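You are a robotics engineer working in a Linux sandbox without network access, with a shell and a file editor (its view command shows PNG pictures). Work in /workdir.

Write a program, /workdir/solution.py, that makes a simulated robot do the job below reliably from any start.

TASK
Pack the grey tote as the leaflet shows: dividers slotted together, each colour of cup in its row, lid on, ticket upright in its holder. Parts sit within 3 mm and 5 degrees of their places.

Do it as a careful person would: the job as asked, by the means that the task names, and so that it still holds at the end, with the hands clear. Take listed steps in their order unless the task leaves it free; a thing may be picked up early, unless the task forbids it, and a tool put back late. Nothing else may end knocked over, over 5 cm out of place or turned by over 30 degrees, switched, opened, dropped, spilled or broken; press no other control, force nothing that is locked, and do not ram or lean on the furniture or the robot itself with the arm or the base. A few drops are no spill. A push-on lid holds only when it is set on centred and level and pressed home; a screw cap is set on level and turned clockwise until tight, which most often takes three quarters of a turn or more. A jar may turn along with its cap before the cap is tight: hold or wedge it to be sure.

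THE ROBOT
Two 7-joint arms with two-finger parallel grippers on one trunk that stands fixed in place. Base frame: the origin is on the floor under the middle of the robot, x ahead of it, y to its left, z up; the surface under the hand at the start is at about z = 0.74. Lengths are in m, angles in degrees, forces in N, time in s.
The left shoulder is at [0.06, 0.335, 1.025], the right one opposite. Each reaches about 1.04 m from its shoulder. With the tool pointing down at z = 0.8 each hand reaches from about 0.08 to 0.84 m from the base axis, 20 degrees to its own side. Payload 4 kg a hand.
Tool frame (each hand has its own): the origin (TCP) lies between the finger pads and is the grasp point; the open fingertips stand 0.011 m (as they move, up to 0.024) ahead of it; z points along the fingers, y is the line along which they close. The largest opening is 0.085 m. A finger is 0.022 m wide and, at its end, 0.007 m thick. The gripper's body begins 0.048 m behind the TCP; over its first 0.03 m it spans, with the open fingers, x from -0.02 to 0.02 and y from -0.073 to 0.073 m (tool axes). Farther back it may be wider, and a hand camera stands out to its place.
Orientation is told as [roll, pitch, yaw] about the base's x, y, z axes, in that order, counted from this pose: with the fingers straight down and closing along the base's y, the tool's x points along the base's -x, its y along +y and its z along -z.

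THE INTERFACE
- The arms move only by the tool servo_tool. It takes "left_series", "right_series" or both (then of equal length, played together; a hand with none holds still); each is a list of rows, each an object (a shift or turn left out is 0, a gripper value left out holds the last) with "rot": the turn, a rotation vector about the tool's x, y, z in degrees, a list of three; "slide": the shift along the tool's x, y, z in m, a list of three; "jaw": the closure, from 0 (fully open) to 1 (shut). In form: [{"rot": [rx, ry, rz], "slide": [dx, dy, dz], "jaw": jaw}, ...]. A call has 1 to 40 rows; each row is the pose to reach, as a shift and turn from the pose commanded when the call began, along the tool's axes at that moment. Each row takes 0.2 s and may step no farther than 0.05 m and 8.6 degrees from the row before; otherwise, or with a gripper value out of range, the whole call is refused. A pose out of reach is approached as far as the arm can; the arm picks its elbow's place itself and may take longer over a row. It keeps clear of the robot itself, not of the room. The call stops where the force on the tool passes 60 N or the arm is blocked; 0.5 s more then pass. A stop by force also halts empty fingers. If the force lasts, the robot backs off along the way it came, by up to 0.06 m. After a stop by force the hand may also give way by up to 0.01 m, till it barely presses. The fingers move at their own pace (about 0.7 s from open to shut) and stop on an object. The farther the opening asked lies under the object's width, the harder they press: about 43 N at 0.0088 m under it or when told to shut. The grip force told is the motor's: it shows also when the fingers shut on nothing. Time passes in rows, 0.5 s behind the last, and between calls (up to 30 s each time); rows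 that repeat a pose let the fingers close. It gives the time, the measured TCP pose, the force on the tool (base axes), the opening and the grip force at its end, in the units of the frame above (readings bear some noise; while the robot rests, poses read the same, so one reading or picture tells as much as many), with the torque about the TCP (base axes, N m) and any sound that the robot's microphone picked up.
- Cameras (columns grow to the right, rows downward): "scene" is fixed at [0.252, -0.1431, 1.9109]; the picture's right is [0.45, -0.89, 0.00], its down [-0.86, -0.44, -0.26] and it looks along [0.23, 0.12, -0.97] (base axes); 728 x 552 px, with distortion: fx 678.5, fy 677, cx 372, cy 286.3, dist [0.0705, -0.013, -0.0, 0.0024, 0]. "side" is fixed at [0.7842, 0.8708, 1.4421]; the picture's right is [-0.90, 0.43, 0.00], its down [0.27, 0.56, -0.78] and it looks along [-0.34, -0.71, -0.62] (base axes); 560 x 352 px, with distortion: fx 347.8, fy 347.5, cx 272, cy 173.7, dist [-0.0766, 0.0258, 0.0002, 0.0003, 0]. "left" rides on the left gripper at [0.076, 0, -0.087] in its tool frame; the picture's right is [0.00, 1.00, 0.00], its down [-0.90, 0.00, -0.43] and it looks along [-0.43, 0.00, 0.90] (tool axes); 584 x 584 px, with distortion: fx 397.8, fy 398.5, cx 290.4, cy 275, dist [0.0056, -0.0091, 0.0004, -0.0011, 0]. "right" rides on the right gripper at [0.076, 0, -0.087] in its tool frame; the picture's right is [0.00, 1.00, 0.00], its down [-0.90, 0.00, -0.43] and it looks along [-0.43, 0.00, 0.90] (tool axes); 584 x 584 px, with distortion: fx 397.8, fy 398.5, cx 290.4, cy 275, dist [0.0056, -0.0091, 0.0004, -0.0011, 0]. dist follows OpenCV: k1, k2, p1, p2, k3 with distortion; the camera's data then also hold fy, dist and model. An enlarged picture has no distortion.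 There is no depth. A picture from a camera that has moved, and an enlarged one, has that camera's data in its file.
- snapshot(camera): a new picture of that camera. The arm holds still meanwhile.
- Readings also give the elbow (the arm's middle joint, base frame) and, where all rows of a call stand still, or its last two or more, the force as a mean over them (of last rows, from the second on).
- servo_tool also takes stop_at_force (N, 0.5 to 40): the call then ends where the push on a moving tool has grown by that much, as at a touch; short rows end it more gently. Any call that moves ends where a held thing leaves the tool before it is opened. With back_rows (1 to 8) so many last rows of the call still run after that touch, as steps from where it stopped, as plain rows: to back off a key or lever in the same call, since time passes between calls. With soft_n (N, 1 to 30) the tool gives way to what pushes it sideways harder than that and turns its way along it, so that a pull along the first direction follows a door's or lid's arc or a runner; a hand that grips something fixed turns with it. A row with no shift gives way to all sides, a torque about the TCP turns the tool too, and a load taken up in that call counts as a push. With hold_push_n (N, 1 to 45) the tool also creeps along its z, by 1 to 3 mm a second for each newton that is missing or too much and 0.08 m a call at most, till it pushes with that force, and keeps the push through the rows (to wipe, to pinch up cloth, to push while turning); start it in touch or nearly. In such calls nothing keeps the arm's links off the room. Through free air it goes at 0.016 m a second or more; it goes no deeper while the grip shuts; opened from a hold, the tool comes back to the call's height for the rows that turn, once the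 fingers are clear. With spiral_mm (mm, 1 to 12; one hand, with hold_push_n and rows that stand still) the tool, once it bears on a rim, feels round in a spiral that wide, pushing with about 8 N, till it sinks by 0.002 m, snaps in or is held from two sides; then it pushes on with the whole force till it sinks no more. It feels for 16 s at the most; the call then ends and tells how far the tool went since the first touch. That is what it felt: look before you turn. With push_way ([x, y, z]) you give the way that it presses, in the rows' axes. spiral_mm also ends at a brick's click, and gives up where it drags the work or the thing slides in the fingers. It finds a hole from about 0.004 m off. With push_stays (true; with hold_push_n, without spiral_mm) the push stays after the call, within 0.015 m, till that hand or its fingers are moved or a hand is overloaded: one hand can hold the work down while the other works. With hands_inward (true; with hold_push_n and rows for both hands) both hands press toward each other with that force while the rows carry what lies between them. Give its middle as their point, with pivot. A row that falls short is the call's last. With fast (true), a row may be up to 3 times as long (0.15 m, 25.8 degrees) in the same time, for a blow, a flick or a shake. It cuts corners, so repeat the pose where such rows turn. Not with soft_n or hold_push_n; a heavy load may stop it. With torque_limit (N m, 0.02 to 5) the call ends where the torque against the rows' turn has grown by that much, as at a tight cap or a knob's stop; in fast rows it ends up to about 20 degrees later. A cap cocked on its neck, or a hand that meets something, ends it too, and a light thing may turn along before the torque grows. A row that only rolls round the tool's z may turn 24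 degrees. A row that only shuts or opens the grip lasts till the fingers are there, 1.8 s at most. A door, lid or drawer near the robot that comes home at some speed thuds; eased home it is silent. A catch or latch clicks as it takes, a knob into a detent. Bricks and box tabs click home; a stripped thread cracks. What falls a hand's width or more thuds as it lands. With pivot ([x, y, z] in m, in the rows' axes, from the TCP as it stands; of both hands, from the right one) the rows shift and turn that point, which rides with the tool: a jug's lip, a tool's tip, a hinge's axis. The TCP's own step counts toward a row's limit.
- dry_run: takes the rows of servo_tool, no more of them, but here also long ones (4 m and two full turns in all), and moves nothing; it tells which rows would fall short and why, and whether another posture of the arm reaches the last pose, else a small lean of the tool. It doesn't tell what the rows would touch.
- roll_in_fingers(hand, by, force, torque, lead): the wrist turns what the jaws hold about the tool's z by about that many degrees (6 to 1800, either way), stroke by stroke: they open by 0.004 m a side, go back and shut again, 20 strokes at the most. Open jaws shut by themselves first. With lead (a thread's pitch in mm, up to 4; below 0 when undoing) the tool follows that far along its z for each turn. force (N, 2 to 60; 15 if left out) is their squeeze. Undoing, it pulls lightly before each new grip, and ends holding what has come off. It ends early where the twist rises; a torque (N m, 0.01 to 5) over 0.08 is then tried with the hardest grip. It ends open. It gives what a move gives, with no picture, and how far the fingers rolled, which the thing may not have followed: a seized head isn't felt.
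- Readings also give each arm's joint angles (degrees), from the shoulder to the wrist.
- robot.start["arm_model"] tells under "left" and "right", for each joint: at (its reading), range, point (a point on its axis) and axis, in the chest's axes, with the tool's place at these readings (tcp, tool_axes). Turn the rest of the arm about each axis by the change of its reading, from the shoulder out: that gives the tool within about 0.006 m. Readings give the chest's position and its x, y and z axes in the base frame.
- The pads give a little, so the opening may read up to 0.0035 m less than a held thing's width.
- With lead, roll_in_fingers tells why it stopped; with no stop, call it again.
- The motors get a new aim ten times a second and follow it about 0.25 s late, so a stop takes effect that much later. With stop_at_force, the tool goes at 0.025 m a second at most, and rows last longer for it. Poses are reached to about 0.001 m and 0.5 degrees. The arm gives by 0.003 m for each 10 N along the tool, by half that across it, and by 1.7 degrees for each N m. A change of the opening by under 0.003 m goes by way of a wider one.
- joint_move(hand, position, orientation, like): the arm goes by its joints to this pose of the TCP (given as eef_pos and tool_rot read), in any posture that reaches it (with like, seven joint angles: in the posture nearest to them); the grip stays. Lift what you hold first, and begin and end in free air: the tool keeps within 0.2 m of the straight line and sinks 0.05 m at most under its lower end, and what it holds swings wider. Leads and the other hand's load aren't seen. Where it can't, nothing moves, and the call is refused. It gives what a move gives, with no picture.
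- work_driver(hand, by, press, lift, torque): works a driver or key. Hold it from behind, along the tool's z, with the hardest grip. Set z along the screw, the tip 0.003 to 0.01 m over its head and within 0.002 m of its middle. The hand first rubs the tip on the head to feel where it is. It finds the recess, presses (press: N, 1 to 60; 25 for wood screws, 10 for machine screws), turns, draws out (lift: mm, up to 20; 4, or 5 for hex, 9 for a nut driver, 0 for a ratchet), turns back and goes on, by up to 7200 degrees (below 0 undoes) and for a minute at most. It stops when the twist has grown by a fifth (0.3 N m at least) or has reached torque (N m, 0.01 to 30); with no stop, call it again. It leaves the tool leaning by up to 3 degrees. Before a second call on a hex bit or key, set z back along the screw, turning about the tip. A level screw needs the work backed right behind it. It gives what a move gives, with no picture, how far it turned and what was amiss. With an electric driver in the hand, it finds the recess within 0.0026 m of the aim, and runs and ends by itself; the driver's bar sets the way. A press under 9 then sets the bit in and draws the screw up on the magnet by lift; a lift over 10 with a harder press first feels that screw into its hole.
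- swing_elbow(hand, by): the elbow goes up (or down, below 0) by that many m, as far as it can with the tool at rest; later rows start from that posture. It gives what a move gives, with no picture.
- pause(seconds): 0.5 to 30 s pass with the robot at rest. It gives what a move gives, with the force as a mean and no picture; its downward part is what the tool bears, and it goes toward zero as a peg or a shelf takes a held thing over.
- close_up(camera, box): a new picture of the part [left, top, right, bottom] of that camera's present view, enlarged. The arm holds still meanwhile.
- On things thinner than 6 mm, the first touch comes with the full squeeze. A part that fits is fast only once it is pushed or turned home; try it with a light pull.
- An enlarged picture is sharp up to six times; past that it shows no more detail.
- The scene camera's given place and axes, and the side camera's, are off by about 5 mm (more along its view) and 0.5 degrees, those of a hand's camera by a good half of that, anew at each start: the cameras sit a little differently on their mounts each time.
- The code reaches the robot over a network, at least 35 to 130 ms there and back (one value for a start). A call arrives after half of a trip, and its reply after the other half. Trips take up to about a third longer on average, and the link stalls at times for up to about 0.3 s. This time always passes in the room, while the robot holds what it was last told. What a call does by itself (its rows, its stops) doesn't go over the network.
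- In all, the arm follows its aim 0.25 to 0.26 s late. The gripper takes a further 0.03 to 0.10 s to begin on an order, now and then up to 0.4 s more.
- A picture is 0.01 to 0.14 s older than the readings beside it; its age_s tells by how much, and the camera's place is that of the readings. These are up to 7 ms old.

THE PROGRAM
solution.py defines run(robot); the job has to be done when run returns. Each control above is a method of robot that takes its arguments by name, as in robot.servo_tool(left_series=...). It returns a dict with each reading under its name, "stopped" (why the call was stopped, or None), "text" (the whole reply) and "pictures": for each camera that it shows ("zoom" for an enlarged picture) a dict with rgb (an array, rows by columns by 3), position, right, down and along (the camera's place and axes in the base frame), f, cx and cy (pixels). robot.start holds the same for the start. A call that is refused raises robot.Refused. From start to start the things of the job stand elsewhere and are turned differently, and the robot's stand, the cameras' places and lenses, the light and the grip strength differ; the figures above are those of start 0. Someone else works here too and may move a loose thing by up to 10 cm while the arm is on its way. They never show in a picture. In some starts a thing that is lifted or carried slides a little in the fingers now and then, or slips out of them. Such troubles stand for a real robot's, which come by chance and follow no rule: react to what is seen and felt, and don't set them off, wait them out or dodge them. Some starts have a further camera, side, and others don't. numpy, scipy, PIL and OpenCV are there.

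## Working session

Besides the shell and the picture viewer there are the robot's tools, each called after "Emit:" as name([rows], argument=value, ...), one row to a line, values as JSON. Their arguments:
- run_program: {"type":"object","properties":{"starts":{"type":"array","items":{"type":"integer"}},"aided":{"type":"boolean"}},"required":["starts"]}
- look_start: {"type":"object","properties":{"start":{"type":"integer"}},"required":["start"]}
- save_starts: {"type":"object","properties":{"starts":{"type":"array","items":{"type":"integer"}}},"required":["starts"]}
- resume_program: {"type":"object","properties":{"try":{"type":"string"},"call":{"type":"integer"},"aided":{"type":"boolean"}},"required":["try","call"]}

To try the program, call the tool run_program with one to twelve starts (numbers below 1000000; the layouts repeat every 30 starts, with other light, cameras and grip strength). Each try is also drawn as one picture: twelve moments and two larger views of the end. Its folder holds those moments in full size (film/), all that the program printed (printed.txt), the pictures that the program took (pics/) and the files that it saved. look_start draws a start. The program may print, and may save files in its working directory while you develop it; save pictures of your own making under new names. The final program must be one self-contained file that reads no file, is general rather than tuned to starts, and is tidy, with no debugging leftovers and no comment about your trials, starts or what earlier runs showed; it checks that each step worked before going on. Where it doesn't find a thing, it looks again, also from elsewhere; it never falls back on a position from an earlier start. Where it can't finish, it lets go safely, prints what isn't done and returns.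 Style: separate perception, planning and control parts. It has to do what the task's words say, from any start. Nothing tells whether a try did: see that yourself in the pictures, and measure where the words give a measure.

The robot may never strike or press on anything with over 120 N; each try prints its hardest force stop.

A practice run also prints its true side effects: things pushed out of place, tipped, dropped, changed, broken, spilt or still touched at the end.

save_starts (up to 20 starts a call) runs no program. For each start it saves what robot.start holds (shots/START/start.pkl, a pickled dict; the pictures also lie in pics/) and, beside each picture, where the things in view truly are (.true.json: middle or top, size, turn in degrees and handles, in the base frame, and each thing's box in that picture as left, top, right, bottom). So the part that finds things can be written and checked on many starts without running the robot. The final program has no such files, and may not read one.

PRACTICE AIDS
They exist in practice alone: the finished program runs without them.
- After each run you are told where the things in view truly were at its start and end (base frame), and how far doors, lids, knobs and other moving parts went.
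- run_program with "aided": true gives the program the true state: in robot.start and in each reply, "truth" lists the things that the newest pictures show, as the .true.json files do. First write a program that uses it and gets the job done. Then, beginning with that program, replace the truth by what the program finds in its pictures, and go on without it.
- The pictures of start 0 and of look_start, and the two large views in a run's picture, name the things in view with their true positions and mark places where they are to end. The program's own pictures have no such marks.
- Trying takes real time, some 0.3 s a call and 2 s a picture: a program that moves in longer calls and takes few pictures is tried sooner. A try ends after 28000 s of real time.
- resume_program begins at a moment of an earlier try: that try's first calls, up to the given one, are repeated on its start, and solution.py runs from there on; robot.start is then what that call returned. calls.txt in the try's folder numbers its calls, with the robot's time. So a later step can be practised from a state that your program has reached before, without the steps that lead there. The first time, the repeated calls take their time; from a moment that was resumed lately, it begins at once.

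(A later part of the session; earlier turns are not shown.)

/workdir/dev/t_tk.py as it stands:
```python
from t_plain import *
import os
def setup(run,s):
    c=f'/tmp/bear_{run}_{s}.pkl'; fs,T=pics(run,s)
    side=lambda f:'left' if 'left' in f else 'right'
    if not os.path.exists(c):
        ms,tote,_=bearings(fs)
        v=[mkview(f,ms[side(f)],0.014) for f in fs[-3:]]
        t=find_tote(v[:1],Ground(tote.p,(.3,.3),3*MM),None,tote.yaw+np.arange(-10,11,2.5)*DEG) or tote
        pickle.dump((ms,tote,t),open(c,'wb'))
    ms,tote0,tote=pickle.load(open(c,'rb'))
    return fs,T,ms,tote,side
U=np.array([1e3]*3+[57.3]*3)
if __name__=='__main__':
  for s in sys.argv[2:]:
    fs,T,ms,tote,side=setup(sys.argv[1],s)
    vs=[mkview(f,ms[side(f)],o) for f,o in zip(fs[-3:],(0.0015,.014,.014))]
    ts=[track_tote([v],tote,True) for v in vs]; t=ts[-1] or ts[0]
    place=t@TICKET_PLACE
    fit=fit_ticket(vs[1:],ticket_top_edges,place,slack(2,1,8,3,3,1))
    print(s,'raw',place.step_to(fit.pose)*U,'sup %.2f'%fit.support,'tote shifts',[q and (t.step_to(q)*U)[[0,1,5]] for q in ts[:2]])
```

View /workdir/v/a.png

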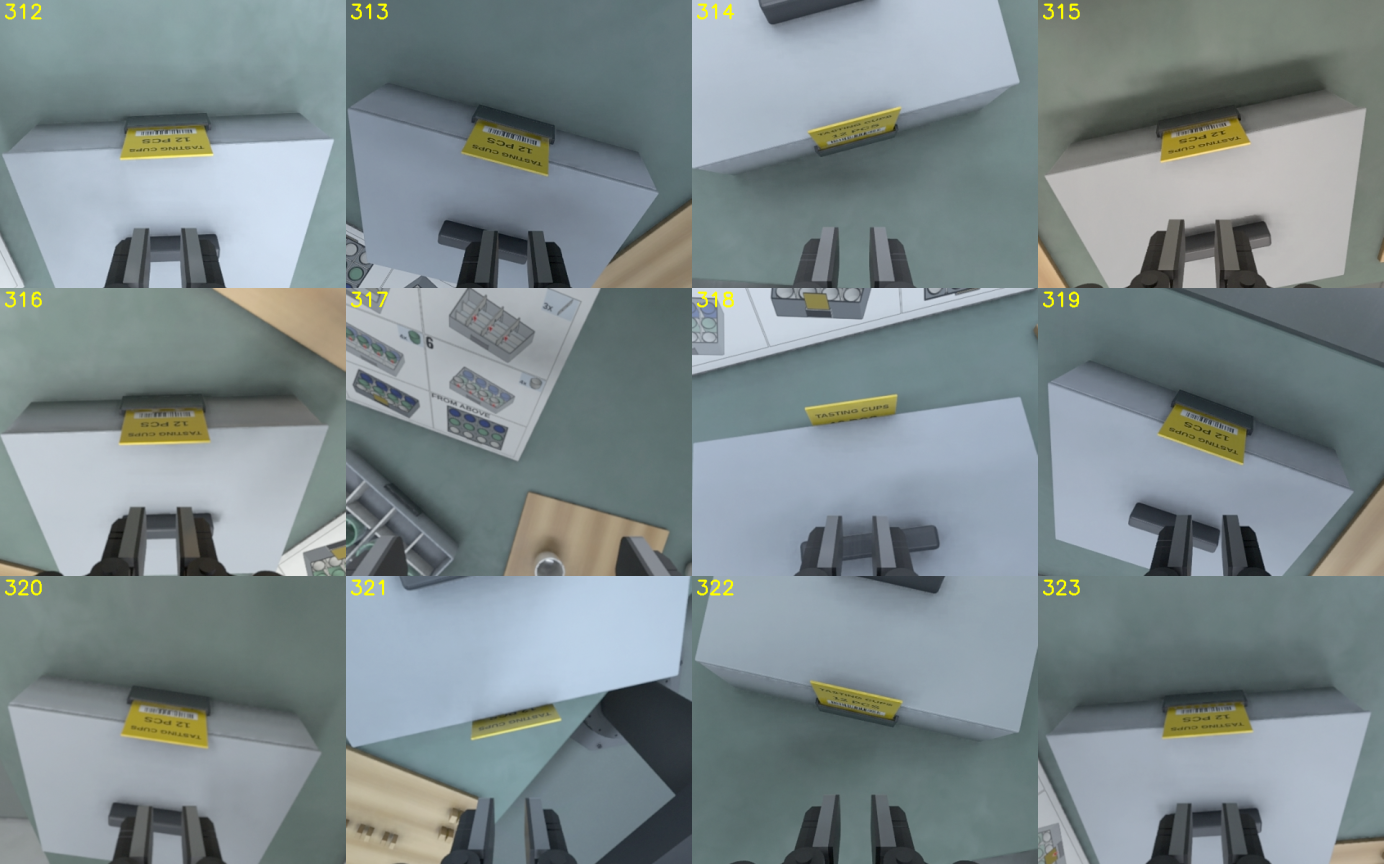

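View /workdir/runs/038_start317/film.png

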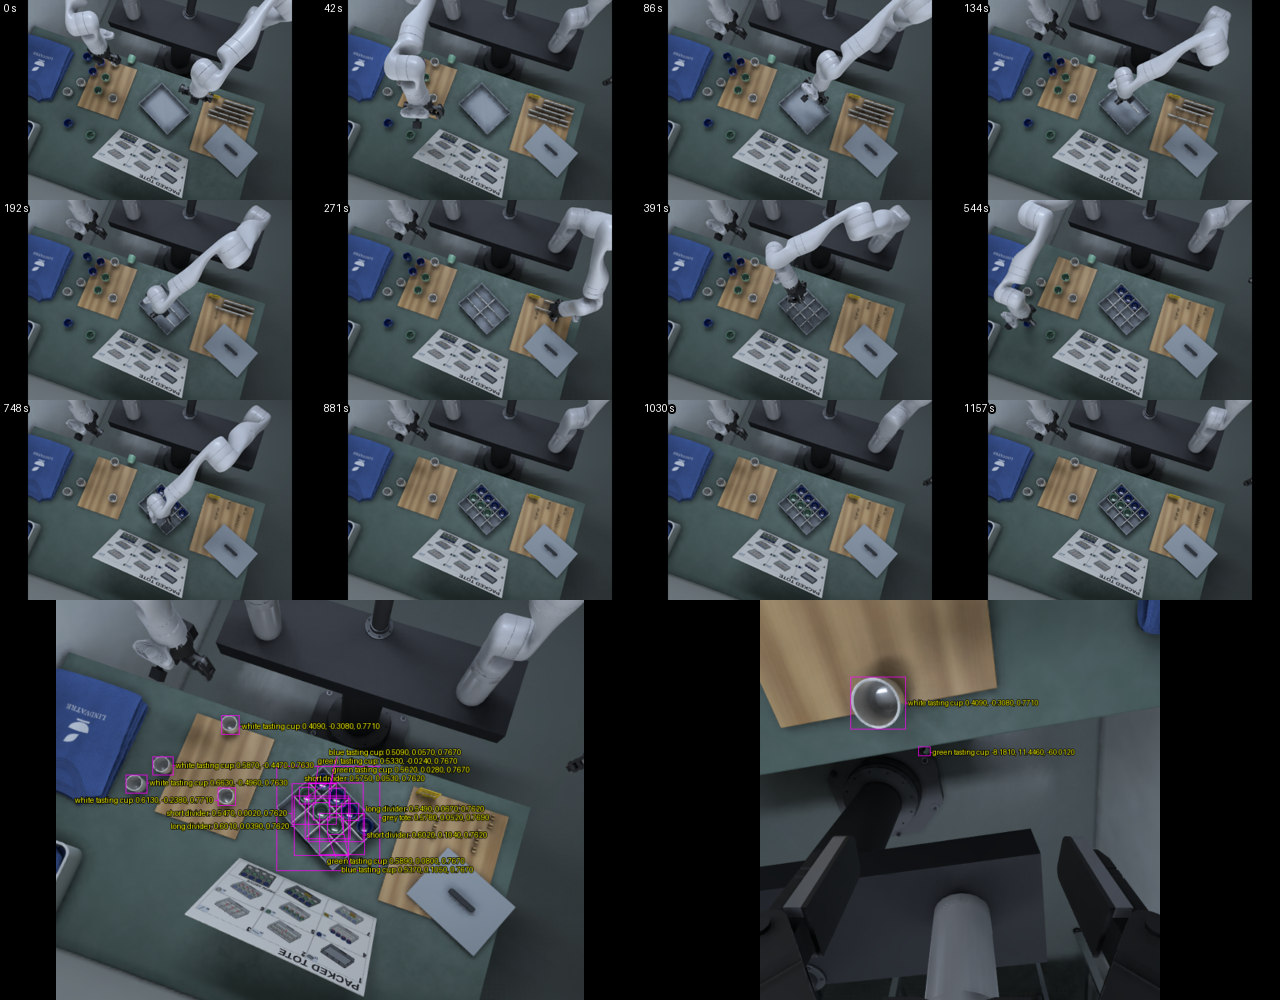

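```bash
cd /workdir/dev; python3 t_tk.py 038 312 313 314 315 316 318 319 320 321 322 323; cd ..; awk '{print}' runs/038_start317/calls.txt | sed -n 455,540p | cut -c1-220
```

```text
312 raw [ 0.17 -0.05 -0.06  0.59 -0.06 -0.01] sup 0.97 tote shifts [array([-0.24, -0.27, -0.17]), array([ 0.01, -0.8 , -0.18])]
313 raw [-0.85  0.02 -0.41  0.22 -0.05  0.1 ] sup 0.85 tote shifts [array([-0.59, -0.75,  0.02]), array([-1.3 ,  0.44, -0.02])]
314 raw [-0.13  0.17  0.28  0.    0.    0.07] sup 0.91 tote shifts [array([ 1.48, -0.48, -0.01]), array([0.25, 1.24, 0.04])]
315 raw [-0.8   0.27 -0.74  0.23 -0.14 -0.09] sup 0.85 tote shifts [array([-0.13, -0.13, -0.02]), array([-0.47, -0.43,  0.02])]
316 raw [-0.73  0.18 -1.17  0.01  0.16 -0.11] sup 0.94 tote shifts [array([-0.22,  1.32, -0.02]), array([-0.34,  1.2 , -0.01])]
318 raw [ 0.22 -0.06 -1.11  0.65  0.3   0.15] sup 0.90 tote shifts [array([-0.47, -0.95,  0.07]), array([ 0.31, -0.34,  0.14])]
319 raw [ 1.32  0.04 -0.88  0.73  0.1  -0.08] sup 0.90 tote shifts [array([ 2.11, -0.65,  0.07]), array([-0.26, -0.26,  0.08])]
320 raw [ 0.77 -0.04  0.35 -0.14  0.05 -0.02] sup 0.93 tote shifts [array([ 0.09,  0.31, -0.07]), array([-0.16,  1.4 , -0.07])]
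321 raw [ 0.43 -0.36 -0.6   1.46 -0.02  0.06] sup 0.98 tote shifts [array([ 0.01, -0.47, -0.01]), array([0.06, 1.18, 0.06])]
322 raw [ 0.07 -0.25  0.6  -0.04 -0.05  0.01] sup 0.92 tote shifts [array([-0.75, -0.17,  0.  ]), array([-0.36,  2.23,  0.06])]
323 raw [ 0.04  0.04  0.02  0.03 -0.12 -0.08] sup 0.85 tote shifts [array([-0.33, -0.75, -0.05]), array([-0.1 , -0.46, -0.1 ])]
455 733.7 s servo_tool
456 735.3 s servo_tool
457 736.1 s servo_tool
458 736.8 s servo_tool
459 737.6 s servo_tool
460 738.4 s servo_tool
461 740.5 s servo_tool
462 741.3 s servo_tool
463 742.1 s servo_tool
464 742.9 s servo_tool
465 748.5 s servo_tool
466 750.8 s servo_tool
467 752.3 s servo_tool
468 752.4 s snapshot
469 753.4 s servo_tool
470 754.2 s servo_tool
471 757.2 s servo_tool
472 758.2 s servo_tool
473 760.2 s servo_tool
474 760.3 s snapshot
475 765.5 s servo_tool
476 766.5 s servo_tool
477 769.0 s servo_tool
478 769.1 s snapshot
479 771.8 s servo_tool
480 771.9 s snapshot
481 773.5 s servo_tool
482 774.3 s servo_tool
483 775.1 s servo_tool
484 777.1 s servo_tool
485 777.9 s servo_tool
486 779.4 s servo_tool
487 781.8 s servo_tool
488 784.2 s servo_tool
489 785.3 s servo_tool
490 787.7 s servo_tool
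491 792.3 s servo_tool
492 792.4 s snapshot
493 795.9 s servo_tool
494 795.9 s snapshot
495 798.0 s servo_tool
496 798.0 s snapshot
497 801.5 s servo_tool
498 801.6 s snapshot
499 805.5 s servo_tool
500 806.5 s servo_tool
501 809.5 s servo_tool
502 809.5 s snapshot
503 812.4 s servo_tool
504 812.5 s snapshot
505 815.3 s servo_tool
506 815.4 s snapshot
507 818.4 s servo_tool
508 818.5 s snapshot
509 831.5 s servo_tool
510 835.4 s servo_tool
511 835.5 s snapshot
512 838.1 s servo_tool
513 838.2 s snapshot
514 840.4 s servo_tool
515 840.4 s snapshot
516 843.4 s servo_tool
517 843.5 s snapshot
518 848.1 s servo_tool
519 850.0 s servo_tool
520 850.1 s snapshot
521 853.0 s servo_tool
522 853.0 s snapshot
523 856.3 s servo_tool
524 856.4 s snapshot
525 857.9 s swing_elbow
526 861.3 s servo_tool
527 861.4 s snapshot
528 874.1 s servo_tool
529 878.1 s servo_tool
530 878.1 s snapshot
531 880.9 s servo_tool
532 881.0 s snapshot
533 883.7 s servo_tool
534 883.9 s snapshot
535 887.0 s servo_tool
536 887.1 s snapshot
537 891.1 s servo_tool
538 893.1 s servo_tool
539 893.2 s snapshot
540 896.0 s servo_tool
```

```bash
cd /workdir; wc -l src/*.py; grep -n "^def \|^class \|    def " src/j_job.py src/e_plan.py src/g_control.py
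```

```text
   242 src/a_head.py
   334 src/b_view.py
   574 src/c_find.py
   633 src/e_plan.py
   233 src/g_control.py
   557 src/j_job.py
  2573 total
src/j_job.py:15:def towards(side, pose, axis):
src/j_job.py:21:def broadside(pose):
src/j_job.py:26:class Scout:
src/j_job.py:33:    def __init__(self, mover):
src/j_job.py:37:    def sweep(self):
src/j_job.py:45:    def orbit(self, side):
src/j_job.py:53:    def get_bearings(self):
src/j_job.py:73:    def find_holder(self, views):
src/j_job.py:82:    def take_stock(self, views):
src/j_job.py:100:    def look_again(self):
src/j_job.py:105:    def views_across(self, spot, yaw):
src/j_job.py:112:    def seek_plate(self, kind):
src/j_job.py:128:    def search(self, part, origin=None):
src/j_job.py:136:    def parts(self, name):
src/j_job.py:146:    def follow_tote(self, arm, view):
src/j_job.py:156:    def look_at_tote(self, arm, distance=0.36, twists=None):
src/j_job.py:166:    def close_views(self, arm, part):
src/j_job.py:175:    def measure(self, part, views):
src/j_job.py:186:    def inspect(self, part):
src/j_job.py:210:    def survey_cups(self):
src/j_job.py:228:class Packer:
src/j_job.py:231:    def __init__(self, robot):
src/j_job.py:237:    def steps(self):
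src/j_job.py:248:    def begin(self):
src/j_job.py:254:    def draw_tote_near(self):
src/j_job.py:266:    def pack(self, name, place, put_in):
src/j_job.py:275:    def fill(self, name, place, put_in):
src/j_job.py:283:    def sits(self, place, within):
src/j_job.py:293:    def check_cups(self):
src/j_job.py:300:    def choose(self, name, place):
src/j_job.py:320:    def take(self, transfer, place=None):
src/j_job.py:341:    def grasp(self, arm, grip, pose, clearance, name, up=Z):
src/j_job.py:355:    def rake(self, transfer):
src/j_job.py:367:    def hand_over(self, giver, place):
src/j_job.py:397:    def step_back(self, arm, opening):
src/j_job.py:404:    def release(self, arm, place=None):
src/j_job.py:410:    def free(self, arm):
src/j_job.py:416:    def set_down(self, arm, pose, place=None):
src/j_job.py:426:    def bring(self, arm, put):
src/j_job.py:438:    def slot_divider(self, arm, put):
src/j_job.py:448:    def tamp(self, divider):
src/j_job.py:459:    def stand_cup(self, arm, put):
src/j_job.py:469:    def put_lid_on(self, arm, put):
src/j_job.py:480:    def slide_ticket_in(self, arm, put):
src/j_job.py:494:    def regroup(self, trouble):
src/j_job.py:510:    def take_back(self, arm, errand):
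src/j_job.py:516:    def put_down(arm, _):
src/j_job.py:520:    def write_off(self, arm, errand):
src/j_job.py:531:    def attempt(self, name, step):
src/j_job.py:543:    def withdraw(self):
src/j_job.py:551:def run(robot):
src/e_plan.py:11:def opposite(side):
src/e_plan.py:15:def wrist(tool):
src/e_plan.py:19:def strain(side, tool, give=0.0):
src/e_plan.py:37:def bearing(side, tool):
src/e_plan.py:42:def pointing(twist, lean=(0, 0, 0)):
src/e_plan.py:47:def lean_and_twist(side, tool):
src/e_plan.py:54:def path(side, start, twist, goals, stride, swivel):
src/e_plan.py:72:def cloud(points, spacing):
src/e_plan.py:80:def hand_clouds(opening):
src/e_plan.py:87:def bulk(opening, load=None):
src/e_plan.py:93:class Terrain:
src/e_plan.py:102:    def __init__(self, solids, leaflet, cloth, border):
src/e_plan.py:119:    def cells(self, points):
src/e_plan.py:122:    def room(self, points, floor=CRUISE - 0.01):
src/e_plan.py:133:    def overlap(self, points):
src/e_plan.py:137:    def strain(self, side, tool, give=0.0):
src/e_plan.py:144:    def crowding(self, tool, opening):
src/e_plan.py:150:    def hover(self, tool, points):
src/e_plan.py:157:def route(side, start, twist, goal, terrain, points):
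src/e_plan.py:165:    def passable(way):
src/e_plan.py:169:    def raised(pose, height, back=0.0):
src/e_plan.py:188:def viewpoints(side, now, target, distance, terrain, points, slant=(0, 0, 0), twists=None):
src/e_plan.py:217:class Scene:
src/e_plan.py:229:    def covered(self):
src/e_plan.py:232:    def parts(self, name):
src/e_plan.py:235:    def occupant(self, place):
src/e_plan.py:238:    def within_tote(self, part):
src/e_plan.py:241:    def add(self, part):
src/e_plan.py:244:    def remove(self, part):
src/e_plan.py:247:    def seated(self, part, within):
src/e_plan.py:252:    def move_tote(self, pose):
src/e_plan.py:257:    def terrain(self, without=None):
src/e_plan.py:266:    def inland(self, point):
src/e_plan.py:272:    def screens(self):
src/e_plan.py:277:    def large_things(self):
src/e_plan.py:288:class Grip:
src/e_plan.py:303:def tool_at(spot, behind, pitch, opening):
src/e_plan.py:309:def edge_grips(top, width, depth, offsets, free, reads, cost=0.0):
src/e_plan.py:338:def stances(kind, pose):
src/e_plan.py:348:class Transfer:
src/e_plan.py:361:    def load(self):
src/e_plan.py:367:def easiest(side, poses, grip, terrain):
src/e_plan.py:383:def disfavour(failed, part, side, grip):
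src/e_plan.py:389:def plan_transfer(scene, parts, grips, places, failed):
src/e_plan.py:405:def within_reach(scene, tote):
src/e_plan.py:407:    def serves(side, grip, kind, pose):
src/e_plan.py:422:def plan_haul(scene):
src/e_plan.py:437:def staging_spots(scene, place):
src/e_plan.py:456:def easy_to_stand(pose):
src/e_plan.py:462:def plan_staging(scene, cups, place, failed):
src/e_plan.py:483:def bed(plate, share=0.0):
src/e_plan.py:497:def pinches(kind, free, depths):
src/e_plan.py:507:def scoops(kind, breadth):
src/e_plan.py:518:def holds_on(plate):
src/e_plan.py:533:def roomy(terrain, plate, frame, grips, failed=()):
src/e_plan.py:545:def has_way(terrain, transfer):
src/e_plan.py:552:def plan_handover(terrain, side, load, opening, places):
src/e_plan.py:575:def plan_salvage(scene, plate, places, failed):
src/e_plan.py:587:def plan_rake(scene, plate, failed):
src/e_plan.py:595:    def drawback(shift):
src/e_plan.py:615:def plan_fetch(scene, parts, places, failed):
src/g_control.py:6:class Setback(Exception):
src/g_control.py:10:class Lost(Setback):
src/g_control.py:18:def jaw_for(opening):
src/g_control.py:24:class Arm:
src/g_control.py:31:    def __init__(self, robot, side):
src/g_control.py:37:    def read(self, reply):
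src/g_control.py:38:        def value(name):
src/g_control.py:49:    def sag(self):
src/g_control.py:55:    def wound(self):
src/g_control.py:60:    def bulk(self):
src/g_control.py:63:    def order(self, control, **arguments):
src/g_control.py:71:    def send(self, rows, **options):
src/g_control.py:80:    def follow(self, goals, stride, swivel, opening=None, **options):
src/g_control.py:97:    def move(self, *goals, stride=0.035, opening=None, within=0.02):
src/g_control.py:106:    def feel(self, goal, force, stride=0.005):
src/g_control.py:110:    def settle(self, goal, within=0.6 * MM):
src/g_control.py:119:    def lower(self, goal, clearance, force, up=Z):
src/g_control.py:127:    def thread(self, goal, ways, span, within, mouth=8 * MM, force=3.5):
src/g_control.py:143:    def press(self, force, rows=6):
src/g_control.py:149:    def rub(self, shifts, force):
src/g_control.py:154:    def set_fingers(self, opening):
src/g_control.py:157:    def holds(self):
src/g_control.py:160:    def may_hold(self):
src/g_control.py:164:    def check_hold(self):
src/g_control.py:168:    def raise_elbow(self):
src/g_control.py:171:    def unwind(self):
src/g_control.py:177:    def look(self):
src/g_control.py:182:class Mover:
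src/g_control.py:185:    def __init__(self, robot, scene):
src/g_control.py:189:    def arm(self, side):
src/g_control.py:196:    def arm_at(self, spot):
src/g_control.py:200:    def park(self, arm):
src/g_control.py:206:    def lift(self, arm, spare=0.0):
src/g_control.py:212:    def travel(self, arm, goals, opening=None, within=0.02):
src/g_control.py:224:    def hover(self, arm, tool, opening=None, peek=0.0):
src/g_control.py:229:    def look_at(self, arm, target, distance, slant=(0, 0, 0), twists=None, opening=None):
```

```bash
cd /workdir; cat src/j_job.py
```

```text
# ================================================================== the job

# How far from its place a part may be seen to sit: at first, and when it has been put in anew.
NEAR, NEAR_ENOUGH = 2 * MM, 2.5 * MM
# How far a hand has to stand off a part's middle for its camera to see the part's end.
PEEKS = {"long divider": 0.029}
# How far apart a plate may keep the fingers while the other hand still holds it askew.
ASKEW = 0.014

# ------------------------------------------------------------- looking about


def towards(side, pose, axis):
    """That one of the two directions along an axis of the pose which is nearer to the arm's shoulder."""
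    way = unit(pose.R @ axis * (1, 1, 0))
    return way if way @ (SHOULDERS[side] - pose.p) > 0 else -way


def broadside(pose):
    """The twists at which the pose's x axis lies across the picture."""
    return [pose.yaw + np.pi / 2, pose.yaw - np.pi / 2]


class Scout:
    """Keeps the scene up to date by looking."""

    SWEEP = {"left": ((0.78, 0.4), (0.5, 0.52), (0.45, 0.33), (0.58, 0.1)),
             "right": ((0.5, -0.42), (0.82, -0.44), (0.82, -0.12), (0.5, -0.1))}
    SLANTS = ((-0.1, 0, 0), (-0.3, 0.3, 0), (-0.25, -0.3, 0))

    def __init__(self, mover):
        self.mover, self.scene = mover, mover.scene
        self.sweeps, self.leads = itertools.count(), []

    def sweep(self):
        """Pictures of the whole table, each time from somewhat elsewhere."""
        slant, views = self.SLANTS[next(self.sweeps) % len(self.SLANTS)], []
        for side, spots in self.SWEEP.items():
            arm = self.mover.arm(side)
            views += [self.mover.look_at(arm, (*spot, TABLE), 0.48, slant, opening=0.085) for spot in spots]
        return views

    def orbit(self, side):
        """Pictures of the tote from all round, with the hand turned all ways."""
        arm, tote = self.mover.arm(side), self.scene.tote
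        ahead, aside = heading(tote.p - SHOULDERS[side]), tote.R[:, 1]
        return [self.mover.look_at(arm, tote(Z * TOTE[2]), distance, aside * slant, [ahead + roll * DEG])
                for roll, distance, slant in ((270, 0.26, 0), (225, 0.33, 0.6), (180, 0.24, 0), (180, 0.42, 0),
                                              (135, 0.33, -0.6), (90, 0.26, 0))]

    def get_bearings(self):
        """Finds the tote, learns from it how the cameras sit, and then finds the parts."""
        scene, views = self.scene, self.sweep()
        lid = find_lid(views)
        scene.tote, scene.loose = find_tote(views, Ground(cell=3 * MM), lid), [lid] if lid else []
        scene.leaflet = scene.leaflet or find_leaflet([view.without(*scene.large_things()) for view in views])
        if scene.tote is None or scene.leaflet is None:
            raise Setback("the tote or the leaflet is not in sight")
        close = self.orbit("right") + self.orbit("left")
        mounts = [arm.mount for arm in self.mover.arms.values()]
        fit = fit_edges(views + close, tote_edges, scene.tote, slack(6, 6, 0.3, 0.05, 0.05, 2), 16, mounts)
        for mount in mounts:
            mount.known = fit.good()
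            mount.error = mount.error if mount.known else Pose()
        if not fit.good():
            raise Setback("the pictures of the tote disagree")
        scene.tote = Pose.flat(*fit.pose.p[:2], TABLE, fit.pose.yaw)
        self.find_holder(views + close)
        self.take_stock(views)

    def find_holder(self, views):
        """Turns the tote's frame so that the ticket holder is on its -y wall."""
        turns = [self.scene.tote, self.scene.tote @ HALF_TURN]
        if not any((holder_darkness(views, tote) or 1) < 0.65 for tote in turns):
            for tote in turns:
                side = "left" if tote.R[1, 1] < 0 else "right"
                views.append(self.mover.look_at(self.mover.arm(side), tote(TICKET_PLACE.p), 0.25, -0.5 * tote.R[:, 1]))
        self.scene.tote = min(turns, key=lambda tote: holder_darkness(views, tote) or 0.85)

    def take_stock(self, views):
        """Lists anew the parts that are not packed yet; plates are easily overlooked, so the known ones are kept."""
        scene, ground = self.scene, Ground()
        scene.loose = [part for part in scene.loose if part.kind in PLATES] + list(filter(None, [find_lid(views)]))
        for plate in filter(None, find_standing_dividers(views, ground) + [find_standing_ticket(views, ground)]):
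            known = [part for part in scene.loose + scene.packed if part.kind == plate.kind]
            if len(known) < COUNTS[plate.kind] and not scene.within_tote(plate) \
                    and not any(coincide(plate, other) for other in known):
                scene.add(plate)
                scene.pegs += map(plate.pose, PEGS[plate.kind])
                self.leads.append(plate.pose)
        cups = find_cups(views, ground, scene.large_things())
        scene.loose += [cup for cup in cups if not scene.within_tote(cup)]
        scene.border = min([scene.border] + [cup.middle[1] - 0.02 for cup in cups])
        scene.cloth = find_cloth(views)
        things = [part.middle[None] for part in scene.loose if part.upright] + [scene.leaflet(LEAFLET_WEDGE[:2])]
        scene.flats = find_flats(views, np.concatenate(things + [scene.tote(corners(*block(TOTE)))]))

    def look_again(self):
        views = self.sweep()
        self.follow_tote(self.mover.arm("right"), views[-1])
        self.take_stock(views)

    def views_across(self, spot, yaw):
        """Views of a spot from above and from either side of this heading."""
        arm, pose = self.mover.arm("left" if spot[1] > 0 else "right"), Pose.flat(*spot, yaw)
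        views = [self.mover.look_at(arm, spot, 0.3, towards(arm.side, pose, Y) * slant, broadside(pose))
                 for slant in (0, 0.55, -0.45)]
        return [view.without(*self.scene.screens()) for view in views]

    def seek_plate(self, kind):
        """Looks closely for a fallen plate, where plates were lost and in the tote; tells whether it found one."""
        scene, searched = self.scene, []
        others = [part for part in scene.loose + scene.packed if part.kind in DIVIDERS]
        known = [part.solids[0] for part in others] + [scene.tote(wall[wall[:, 2] > 0]) for wall in TOTE_WALLS]
        known.append(scene.leaflet(LEAFLET_WEDGE))
        for lead in self.leads[:3] + [scene.tote] + self.leads[3:]:
            spot = np.append(lead.p[:2], TABLE + 0.02)
            if len(searched) < 5 and all(norm(spot - old) > 0.06 for old in searched):
                searched.append(spot)
                plate = find_stray_plate(self.views_across(spot, lead.yaw), kind, spot, others, known)
                if plate:
                    scene.add(plate)
                    return True
        return False

    def search(self, part, origin=None):
        """Looks for a part that is not at its pose; it may have been lost on its way from the origin."""
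        if part.kind in PLATES:
            way = np.linspace(part.middle, part.middle if origin is None else origin, 3)
            self.leads = [Pose.flat(*spot, part.pose.yaw) for spot in way] + self.leads
        if part.kind not in PLATES or not self.seek_plate(part.kind):
            self.look_again()

    def parts(self, name):
        """The loose parts of this name; looks for them if none is known, and measures stray ones anew."""
        if not self.scene.parts(name):
            self.look_again()
        if not self.scene.parts(name) and not (name in PLATES and self.seek_plate(name)):
            raise Setback(f"no {name} is in sight")
        for plate in [part for part in self.scene.parts(name) if part.stray]:
            self.measure(plate, self.views_across(plate.middle, plate.pose.yaw))
        return self.scene.parts(name)

    def follow_tote(self, arm, view):
        """Measures the tote in this view, or else from higher up; tells whether the view sufficed."""
        scene = self.scene
        tote = track_tote([view], scene.tote, scene.covered)
        if tote is not None:
            scene.move_tote(tote)
            return True
        self.look_at_tote(arm)
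        return False

    def look_at_tote(self, arm, distance=0.36, twists=None):
        scene = self.scene
        views = [self.mover.look_at(arm, scene.tote(Z * TOTE[2]), distance, twists=twists)]
        ground = Ground(scene.tote.p, (0.3, 0.3), 3 * MM)
        found = find_tote(views, ground, None, scene.tote.yaw + np.arange(-45, 46, 2.5) * DEG)
        tote = found and track_tote(views, found, scene.covered)
        if tote is None:
            raise Setback("the tote is not in sight")
        scene.move_tote(tote)

    def close_views(self, arm, part):
        """Views from which a loose part can be measured well."""
        if part.kind == "cup":
            return [] if part.upright else [self.mover.look_at(arm, part.middle, 0.22)]
        across = towards(arm.side, part.pose, Y)
        slants = {"ticket": (0.5, -0.4), "lid": (0.5, -0.1)}.get(part.kind, (0,))
        return [self.mover.look_at(arm, part.middle, 0.22 if part.kind == "ticket" else 0.3, across * slant,
                                   broadside(part.pose)) for slant in slants]

    def measure(self, part, views):
        """Updates the part's pose from close views; gives the shift from its old pose."""
        pose = remeasure(part, views)
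        if pose is None:
            if not part.place:
                self.scene.remove(part)
                self.search(part)
            raise Setback(f"the {part.name} is no longer where it was")
        shift, part.pose = pose @ part.pose.inverse(), pose
        return shift

    def inspect(self, part):
        """Measures a packed part against the tote; forgets it if it is not in its place."""
        arm = self.mover.arm_at(self.scene.tote.p)
        if part.kind in DIVIDERS:
            slant = 0.9 * towards(arm.side, part.pose, Y)
            views = [self.mover.look_at(arm, part.middle, 0.3, slant, broadside(part.pose))]
        elif part.kind != "cup":
            views = self.close_views(arm, part)
        elif norm((arm.tool.p - part.middle)[:2]) < 0.015:
            views = [arm.look()]
        else:
            views = [self.mover.look_at(arm, part.middle, 0.22)]
        if part.kind != "lid":
            self.follow_tote(arm, views[-1])
        goal = self.scene.tote @ part.place
        pose = find_packed(part, views, goal) or find_packed(part, self.views_across(part.middle, goal.yaw)[1:], goal)
        if pose is None:
            self.scene.remove(part)
            self.search(part)
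            raise Setback(f"the {part.name} is not in its place")
        if part.kind == "lid" and pose.p[2] - TABLE - LID_PLACE.p[2] < NEAR:
            self.scene.move_tote(Pose.flat(*pose.p[:2], TABLE, pose.yaw))
        part.pose = pose

    def survey_cups(self):
        """Measures all packed cups from high over the tote; gives those that it cannot make out."""
        scene, arm = self.scene, self.mover.arm_at(self.scene.tote.p)
        views = [self.mover.look_at(arm, scene.tote((x, 0, TOTE[2])), 0.27, twists=broadside(scene.tote))
                 for x in (-0.04, 0.04)]
        self.follow_tote(arm, views[-1])
        scene.move_tote(track_tote(views, scene.tote, False) or scene.tote)
        unseen = []
        for cup in [part for part in scene.packed if part.kind == "cup"]:
            pose = find_packed(cup, views, scene.tote @ cup.place)
            cup.pose = pose or cup.pose
            unseen += [] if pose else [cup]
        return unseen


# ------------------------------------------------------------------- packing


class Packer:
    """Does the job's steps; each one checks its own outcome."""

    def __init__(self, robot):
        self.scene = Scene()
        self.mover = Mover(robot, self.scene)
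        self.scout = Scout(self.mover)
        self.errand, self.bound_for, self.failed = None, None, []

    def steps(self):
        yield "the first look round", self.begin
        yield "bringing the tote within reach", self.draw_tote_near
        for kind, place in DIVIDER_PLACES:
            yield f"a {kind}", functools.partial(self.pack, kind, place, self.slot_divider)
        for colour, place in CUP_PLACES:
            yield f"a {colour} cup", functools.partial(self.pack, f"{colour} cup", place, self.stand_cup)
        yield "the check of the cups", self.check_cups
        yield "the lid", functools.partial(self.pack, "lid", LID_PLACE, self.put_lid_on)
        yield "the ticket", functools.partial(self.pack, "ticket", TICKET_PLACE, self.slide_ticket_in)

    def begin(self):
        for arm in self.mover.arms.values():
            self.mover.park(arm)
            arm.raise_elbow()
        self.scout.get_bearings()

    def draw_tote_near(self):
        """Slides the empty tote a little by one of its walls, if a place in it is hard to reach."""
        haul = None if self.failed else plan_haul(self.scene)
        if haul:
            self.errand, arm = haul, self.mover.arm(haul.side)
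            self.scout.look_at_tote(arm)
            self.mover.hover(arm, self.scene.tote @ haul.grip.tool, haul.grip.free)
            self.grasp(arm, haul.grip, self.scene.tote, 0.02, "tote")
            arm.feel(arm.aim.shifted(haul.put.p - haul.taken.p), 15)
            self.free(arm)
            self.scout.look_at_tote(arm)

    def pack(self, name, place, put_in):
        """Sees to it that a part of this name sits in this place; one that sits badly is put in anew."""
        for within in (NEAR, NEAR, NEAR_ENOUGH):
            if self.sits(place, within):
                return
            self.fill(name, place, put_in)
        if not self.sits(place, NEAR_ENOUGH):
            raise Setback(f"the {name} does not come to sit in its place")

    def fill(self, name, place, put_in):
        transfer = self.choose(name, place)
        arm = self.take(transfer, place)
        if transfer.put is None:
            arm, transfer = self.hand_over(arm, place)
        put_in(arm, transfer.put)
        self.release(arm, place)

    def sits(self, place, within):
        part = self.scene.occupant(place)
        if part is None:
            return False
        self.scout.inspect(part)
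        if part.kind in DIVIDERS and not self.scene.seated(part, within):
            self.tamp(part)
            self.scout.inspect(part)
        return self.scene.seated(part, within)

    def check_cups(self):
        unseen = self.scout.survey_cups()
        for colour, place in CUP_PLACES:
            cup = self.scene.occupant(place)
            if cup is None or cup in unseen or not self.scene.seated(cup, NEAR_ENOUGH):
                self.pack(f"{colour} cup", place, self.stand_cup)

    def choose(self, name, place):
        """Plans the transfer to a place, with put in the tote's frame; first shifts a part that is hard to get at."""
        for _ in range(5):
            scene, occupant = self.scene, self.scene.occupant(place)
            parts = [occupant] if occupant else self.scout.parts(name)
            kind, goal = parts[0].kind, scene.tote @ place
            transfer = plan_fetch(scene, parts, stances(kind, goal), self.failed)
            if transfer and transfer.grip in RAKES:
                self.rake(transfer)
            elif transfer:
                return replace(transfer, put=transfer.put and scene.tote.inverse() @ transfer.put)
            elif transfer := kind == "cup" and plan_staging(scene, parts, goal, self.failed):
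                self.set_down(self.take(transfer), transfer.put)
            else:
                break
        self.scout.look_again()
        raise Setback(f"no arm can bring a {name} to its place")

    # ---- taking and leaving

    def take(self, transfer, place=None):
        """Measures a part from close by, grips it and lifts it clear; a stray one has just been measured."""
        self.errand, self.bound_for = transfer, place
        arm, part, grip = self.mover.arm(transfer.side), transfer.part, transfer.grip
        if part.stray:
            self.mover.hover(arm, transfer.taken @ grip.tool, grip.free)
        else:
            views = self.scout.close_views(arm, part)
            if views:
                transfer.taken = self.scout.measure(part, views) @ transfer.taken
            self.mover.hover(arm, transfer.taken @ grip.tool, grip.free, PEEKS.get(part.kind, 0))
            transfer.taken = self.scout.measure(part, views + [arm.look()]) @ transfer.taken
        up = transfer.taken.R[:, 2] if part.stray else Z
        lowest = ((transfer.taken @ grip.tool)(bulk(grip.free)) @ up).min()
        self.grasp(arm, grip, transfer.taken, (np.concatenate(part.solids) @ up).max() + 6 * MM - lowest, part.name, up)
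        self.scene.remove(part)
        arm.load = transfer.load
        self.mover.lift(arm)
        arm.check_hold()
        return arm

    def grasp(self, arm, grip, pose, clearance, name, up=Z):
        """Comes down on the thing at this pose and shuts the fingers on it; for a scoop they feel for the floor."""
        goal = pose @ grip.tool
        if arm.lower(goal, clearance, 6, up) > (8 * MM if grip.scoops else 3 * MM):
            raise Setback(f"the fingers met something on their way to the {name}")
        if grip.scoops:
            arm.feel(goal.shifted(-up * 6 * MM), 3, 2 * MM)
        else:
            arm.settle(goal)
        arm.grip = grip
        arm.set_fingers(grip.hold)
        if not arm.holds():
            raise Setback(f"the fingers missed the {name}")

    def rake(self, transfer):
        """Drags a stray plate along under the shut fingertips, and finds it again."""
        self.failed.append(transfer)
        arm, plate = self.mover.arm(transfer.side), transfer.part
        goal, shift = transfer.taken @ transfer.grip.tool, transfer.put.p - transfer.taken.p
        self.mover.hover(arm, goal, 0.0)
        arm.lower(goal.shifted(-Z * 8 * MM), 0.03, 3)
        arm.rub(np.linspace(0.1 * shift, shift, 10), 4)
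        self.mover.lift(arm)
        self.scene.remove(plate)
        self.scout.search(replace(plate, pose=plate.pose.shifted(shift)))

    def hand_over(self, giver, place):
        """Passes a plate to the other arm; gives that arm and its transfer to the place."""
        scene, load = self.scene, giver.load
        plan = plan_handover(scene.terrain(), giver.side, load, giver.opening, stances(load.kind, scene.tote @ place))
        if plan is None:
            raise Setback(f"the {load.name} cannot be handed over")
        offer, transfer = plan
        self.mover.travel(giver, [offer])
        giver.check_hold()
        seen = giver.tool @ load.pose
        if giver.grip.scoops:
            seen = held_plate(giver.look(), load.kind, seen)
        taker, grip = self.mover.arms[transfer.side], transfer.grip
        stance = seen @ (offer @ load.pose).inverse() @ transfer.taken
        self.mover.travel(taker, [stance @ grip.tool @ Pose(-Z * 0.08)], WIDE)
        try:
            self.grasp(taker, replace(grip, reads=(grip.reads[0], ASKEW)), stance, 0.035, load.name, stance.R[:, 2])
        except Setback:
            self.step_back(taker, WIDE)
            raise
        taker.load, giver.load = replace(load, pose=grip.tool.inverse()), None
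        self.errand = replace(transfer, part=replace(load, place=place), taken=transfer.put)
        self.step_back(giver, giver.grip.free)
        taker.grip = grip
        taker.set_fingers(grip.hold)
        if taker.wound:
            taker.unwind()
        taker.check_hold()
        return taker, replace(transfer, put=scene.tote.inverse() @ transfer.put)

    def step_back(self, arm, opening):
        """Opens a hand that is close to the other one and takes it away."""
        arm.grip = None
        arm.set_fingers(opening)
        arm.move(arm.aim @ Pose(-Z * 0.1), stride=0.012)
        self.mover.park(arm)

    def release(self, arm, place=None):
        """Lets go of the load and lifts the hand."""
        load, arm.load, self.errand = arm.load, None, None
        self.scene.add(replace(load, pose=arm.tool @ load.pose, place=place, stray=load.stray and not place))
        self.free(arm)

    def free(self, arm):
        grip, arm.grip = arm.grip, None
        if grip is not None:
            arm.set_fingers(grip.free)
        self.mover.lift(arm)

    def set_down(self, arm, pose, place=None):
        """Leaves the load at this pose; a plate has to find the gap between its pegs."""
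        goal = (pose @ arm.grip.tool).shifted(-Z * 1.5 * MM)
        self.mover.hover(arm, goal)
        arm.check_hold()
        caught = arm.lower(goal, 0.028, 10 if arm.load.kind in DIVIDERS else 4) > 9 * MM
        if caught and arm.load.kind in PLATES and not arm.thread(goal, [pose.R[:, 1]], 4, 9 * MM):
            arm.load.stray = True
        self.release(arm, place)

    def bring(self, arm, put):
        """Brings the load over its place in the tote, which is measured from there; gives the last view."""
        for _ in range(3):
            self.mover.hover(arm, self.scene.tote @ put @ arm.grip.tool, peek=PEEKS.get(arm.load.kind, 0))
            arm.check_hold()
            view = arm.look()
            if self.scout.follow_tote(arm, view.without(arm.tool(arm.load.solids[0]))):
                return view
        raise Setback("the tote does not stay in place")

    # ---- putting each kind of part in

    def slot_divider(self, arm, put):
        """A divider that catches by one end soon turns in the fingers, so it feels its way in lightly."""
        self.bring(arm, put)
        tote = self.scene.tote
        goal = (tote @ put @ arm.grip.tool).shifted(-Z * 2 * MM)
        arm.move(goal.shifted(Z * (TOTE[2] + 2 * MM)), stride=0.012)
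        if not arm.thread(goal, (tote.R[:, 1], tote.R[:, 0]), 3, 22 * MM, 0.032, 2.5):
            raise Setback(f"the {arm.load.name} does not go in")
        arm.press(15)

    def tamp(self, divider):
        """Presses a divider home with the shut fingertips."""
        transfer = plan_transfer(self.scene, [divider], TAMPERS, stances(divider.kind, divider.pose), ())
        if transfer:
            arm, home = self.mover.arm(transfer.side), self.scene.tote @ divider.place
            goal = Pose.flat(*home.p, transfer.taken.yaw) @ transfer.grip.tool
            self.mover.hover(arm, goal, 0.0)
            arm.lower(goal.shifted(-Z * 2 * MM), 0.035, 8)
            arm.press(20, 12)
            self.mover.lift(arm)

    def stand_cup(self, arm, put):
        view = self.bring(arm, put)
        expected = arm.tool @ arm.load.pose
        seen = held_cup(view, expected)
        foot = arm.tool.R.T @ (seen(Z * 0.01) - expected(Z * 0.01))
        goal = (self.scene.tote @ put @ arm.grip.tool @ Pose(-foot)).shifted(Z * MM)
        if arm.lower(goal, TOTE[2] + 3 * MM, 4) > 8 * MM:
            raise Setback(f"the {arm.load.name} does not go in")
        arm.settle(Pose((*goal.p[:2], arm.tool.p[2]), goal.R))

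    def put_lid_on(self, arm, put):
        """The lid blinds its hand's camera; if it has been on before, the other hand looks for the tote."""
        if self.errand.part.place:
            self.scout.look_at_tote(self.mover.arm(opposite(arm.side)))
            self.mover.arm(arm.side)
        goal = self.scene.tote @ put @ arm.grip.tool
        self.mover.hover(arm, goal)
        arm.check_hold()
        arm.lower(goal.shifted(-Z * 3 * MM), 0.02, 15)
        arm.press(25)

    def slide_ticket_in(self, arm, put):
        """Takes the ticket down past the lid's edge at a distance, and then along the tote's wall."""
        self.scout.look_at_tote(arm, 0.3, [lean_and_twist(arm.side, self.scene.tote @ put @ arm.grip.tool)[1]])
        tote, upright = self.scene.tote, Pose.flat(*put.p, put.yaw)
        goal = (tote @ upright @ arm.grip.tool).shifted(tote.R @ (0, -0.4 * MM, -MM))
        beside = goal.shifted(tote.R @ (0, -3 * MM, TOTE[2] - 6 * MM - put.p[2]))
        self.mover.hover(arm, beside)
        arm.check_hold()
        if arm.lower(beside, 0.026, 3.5) > 5 * MM or not arm.thread(goal, [tote.R[:, 0]], 5, 18 * MM, 0.025):
            raise Setback("the ticket does not go in")
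        arm.feel(tote @ put @ arm.grip.tool, 4, 3 * MM)

    # ---- after a setback

    def regroup(self, trouble):
        """Empties the hands: what they still hold goes back to where it came from, or else straight down."""
        errand, self.errand = self.errand, None
        if errand and not isinstance(trouble, Lost):
            self.failed.append(errand)
        for arm, way_out in itertools.product(self.mover.arms.values(), (self.take_back, self.put_down)):
            try:
                if arm.may_hold() and not isinstance(trouble, Lost):
                    way_out(arm, errand)
                if arm.load:
                    self.write_off(arm, errand)
                self.free(arm)
            except TROUBLES as more:
                print(f"while recovering: {more}")
                trouble = more

    def take_back(self, arm, errand):
        """The load may hang askew by now, so it is lifted higher than usual."""
        self.mover.lift(self.mover.arm(arm.side), spare=0.04)
        self.set_down(arm, errand.taken, errand.part.place)

    @staticmethod
    def put_down(arm, _):
        with contextlib.suppress(Setback):
            arm.feel(Pose((*arm.tool.p[:2], TABLE), arm.tool.R), 3)

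    def write_off(self, arm, errand):
        """Notes where a lost part has most likely come down, or looks for it."""
        lost, arm.load, place = replace(arm.load, pose=arm.tool @ arm.load.pose), None, self.bound_for
        self.free(arm)
        if place and norm((lost.pose.p - self.scene.tote(place.p))[:2]) < 0.02:
            self.scene.add(replace(lost, pose=self.scene.tote @ place, place=place, stray=False))
        elif lost.kind not in PLATES and norm((lost.pose.p - errand.taken.p)[:2]) < 0.03:
            self.scene.add(errand.part)
        else:
            self.scout.search(lost, errand.taken.p)

    def attempt(self, name, step):
        """Tries a step until it works or has failed too often; tells whether it worked."""
        self.errand, self.failed = None, []
        for _ in range(8):
            try:
                step()
                return True
            except TROUBLES as trouble:
                print(f"{name}: {trouble}")
                self.regroup(trouble)
        return False

    def withdraw(self):
        for arm in self.mover.arms.values():
            try:
                self.mover.park(arm)
            except TROUBLES as trouble:
                print(f"parking: {trouble}")


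def run(robot):
    packer = Packer(robot)
    steps = list(packer.steps())
    while steps and packer.attempt(*steps[0]):
        steps.pop(0)
    packer.withdraw()
    print("Not done: " + ", ".join(name for name, _ in steps) if steps else "The tote is packed.")
```

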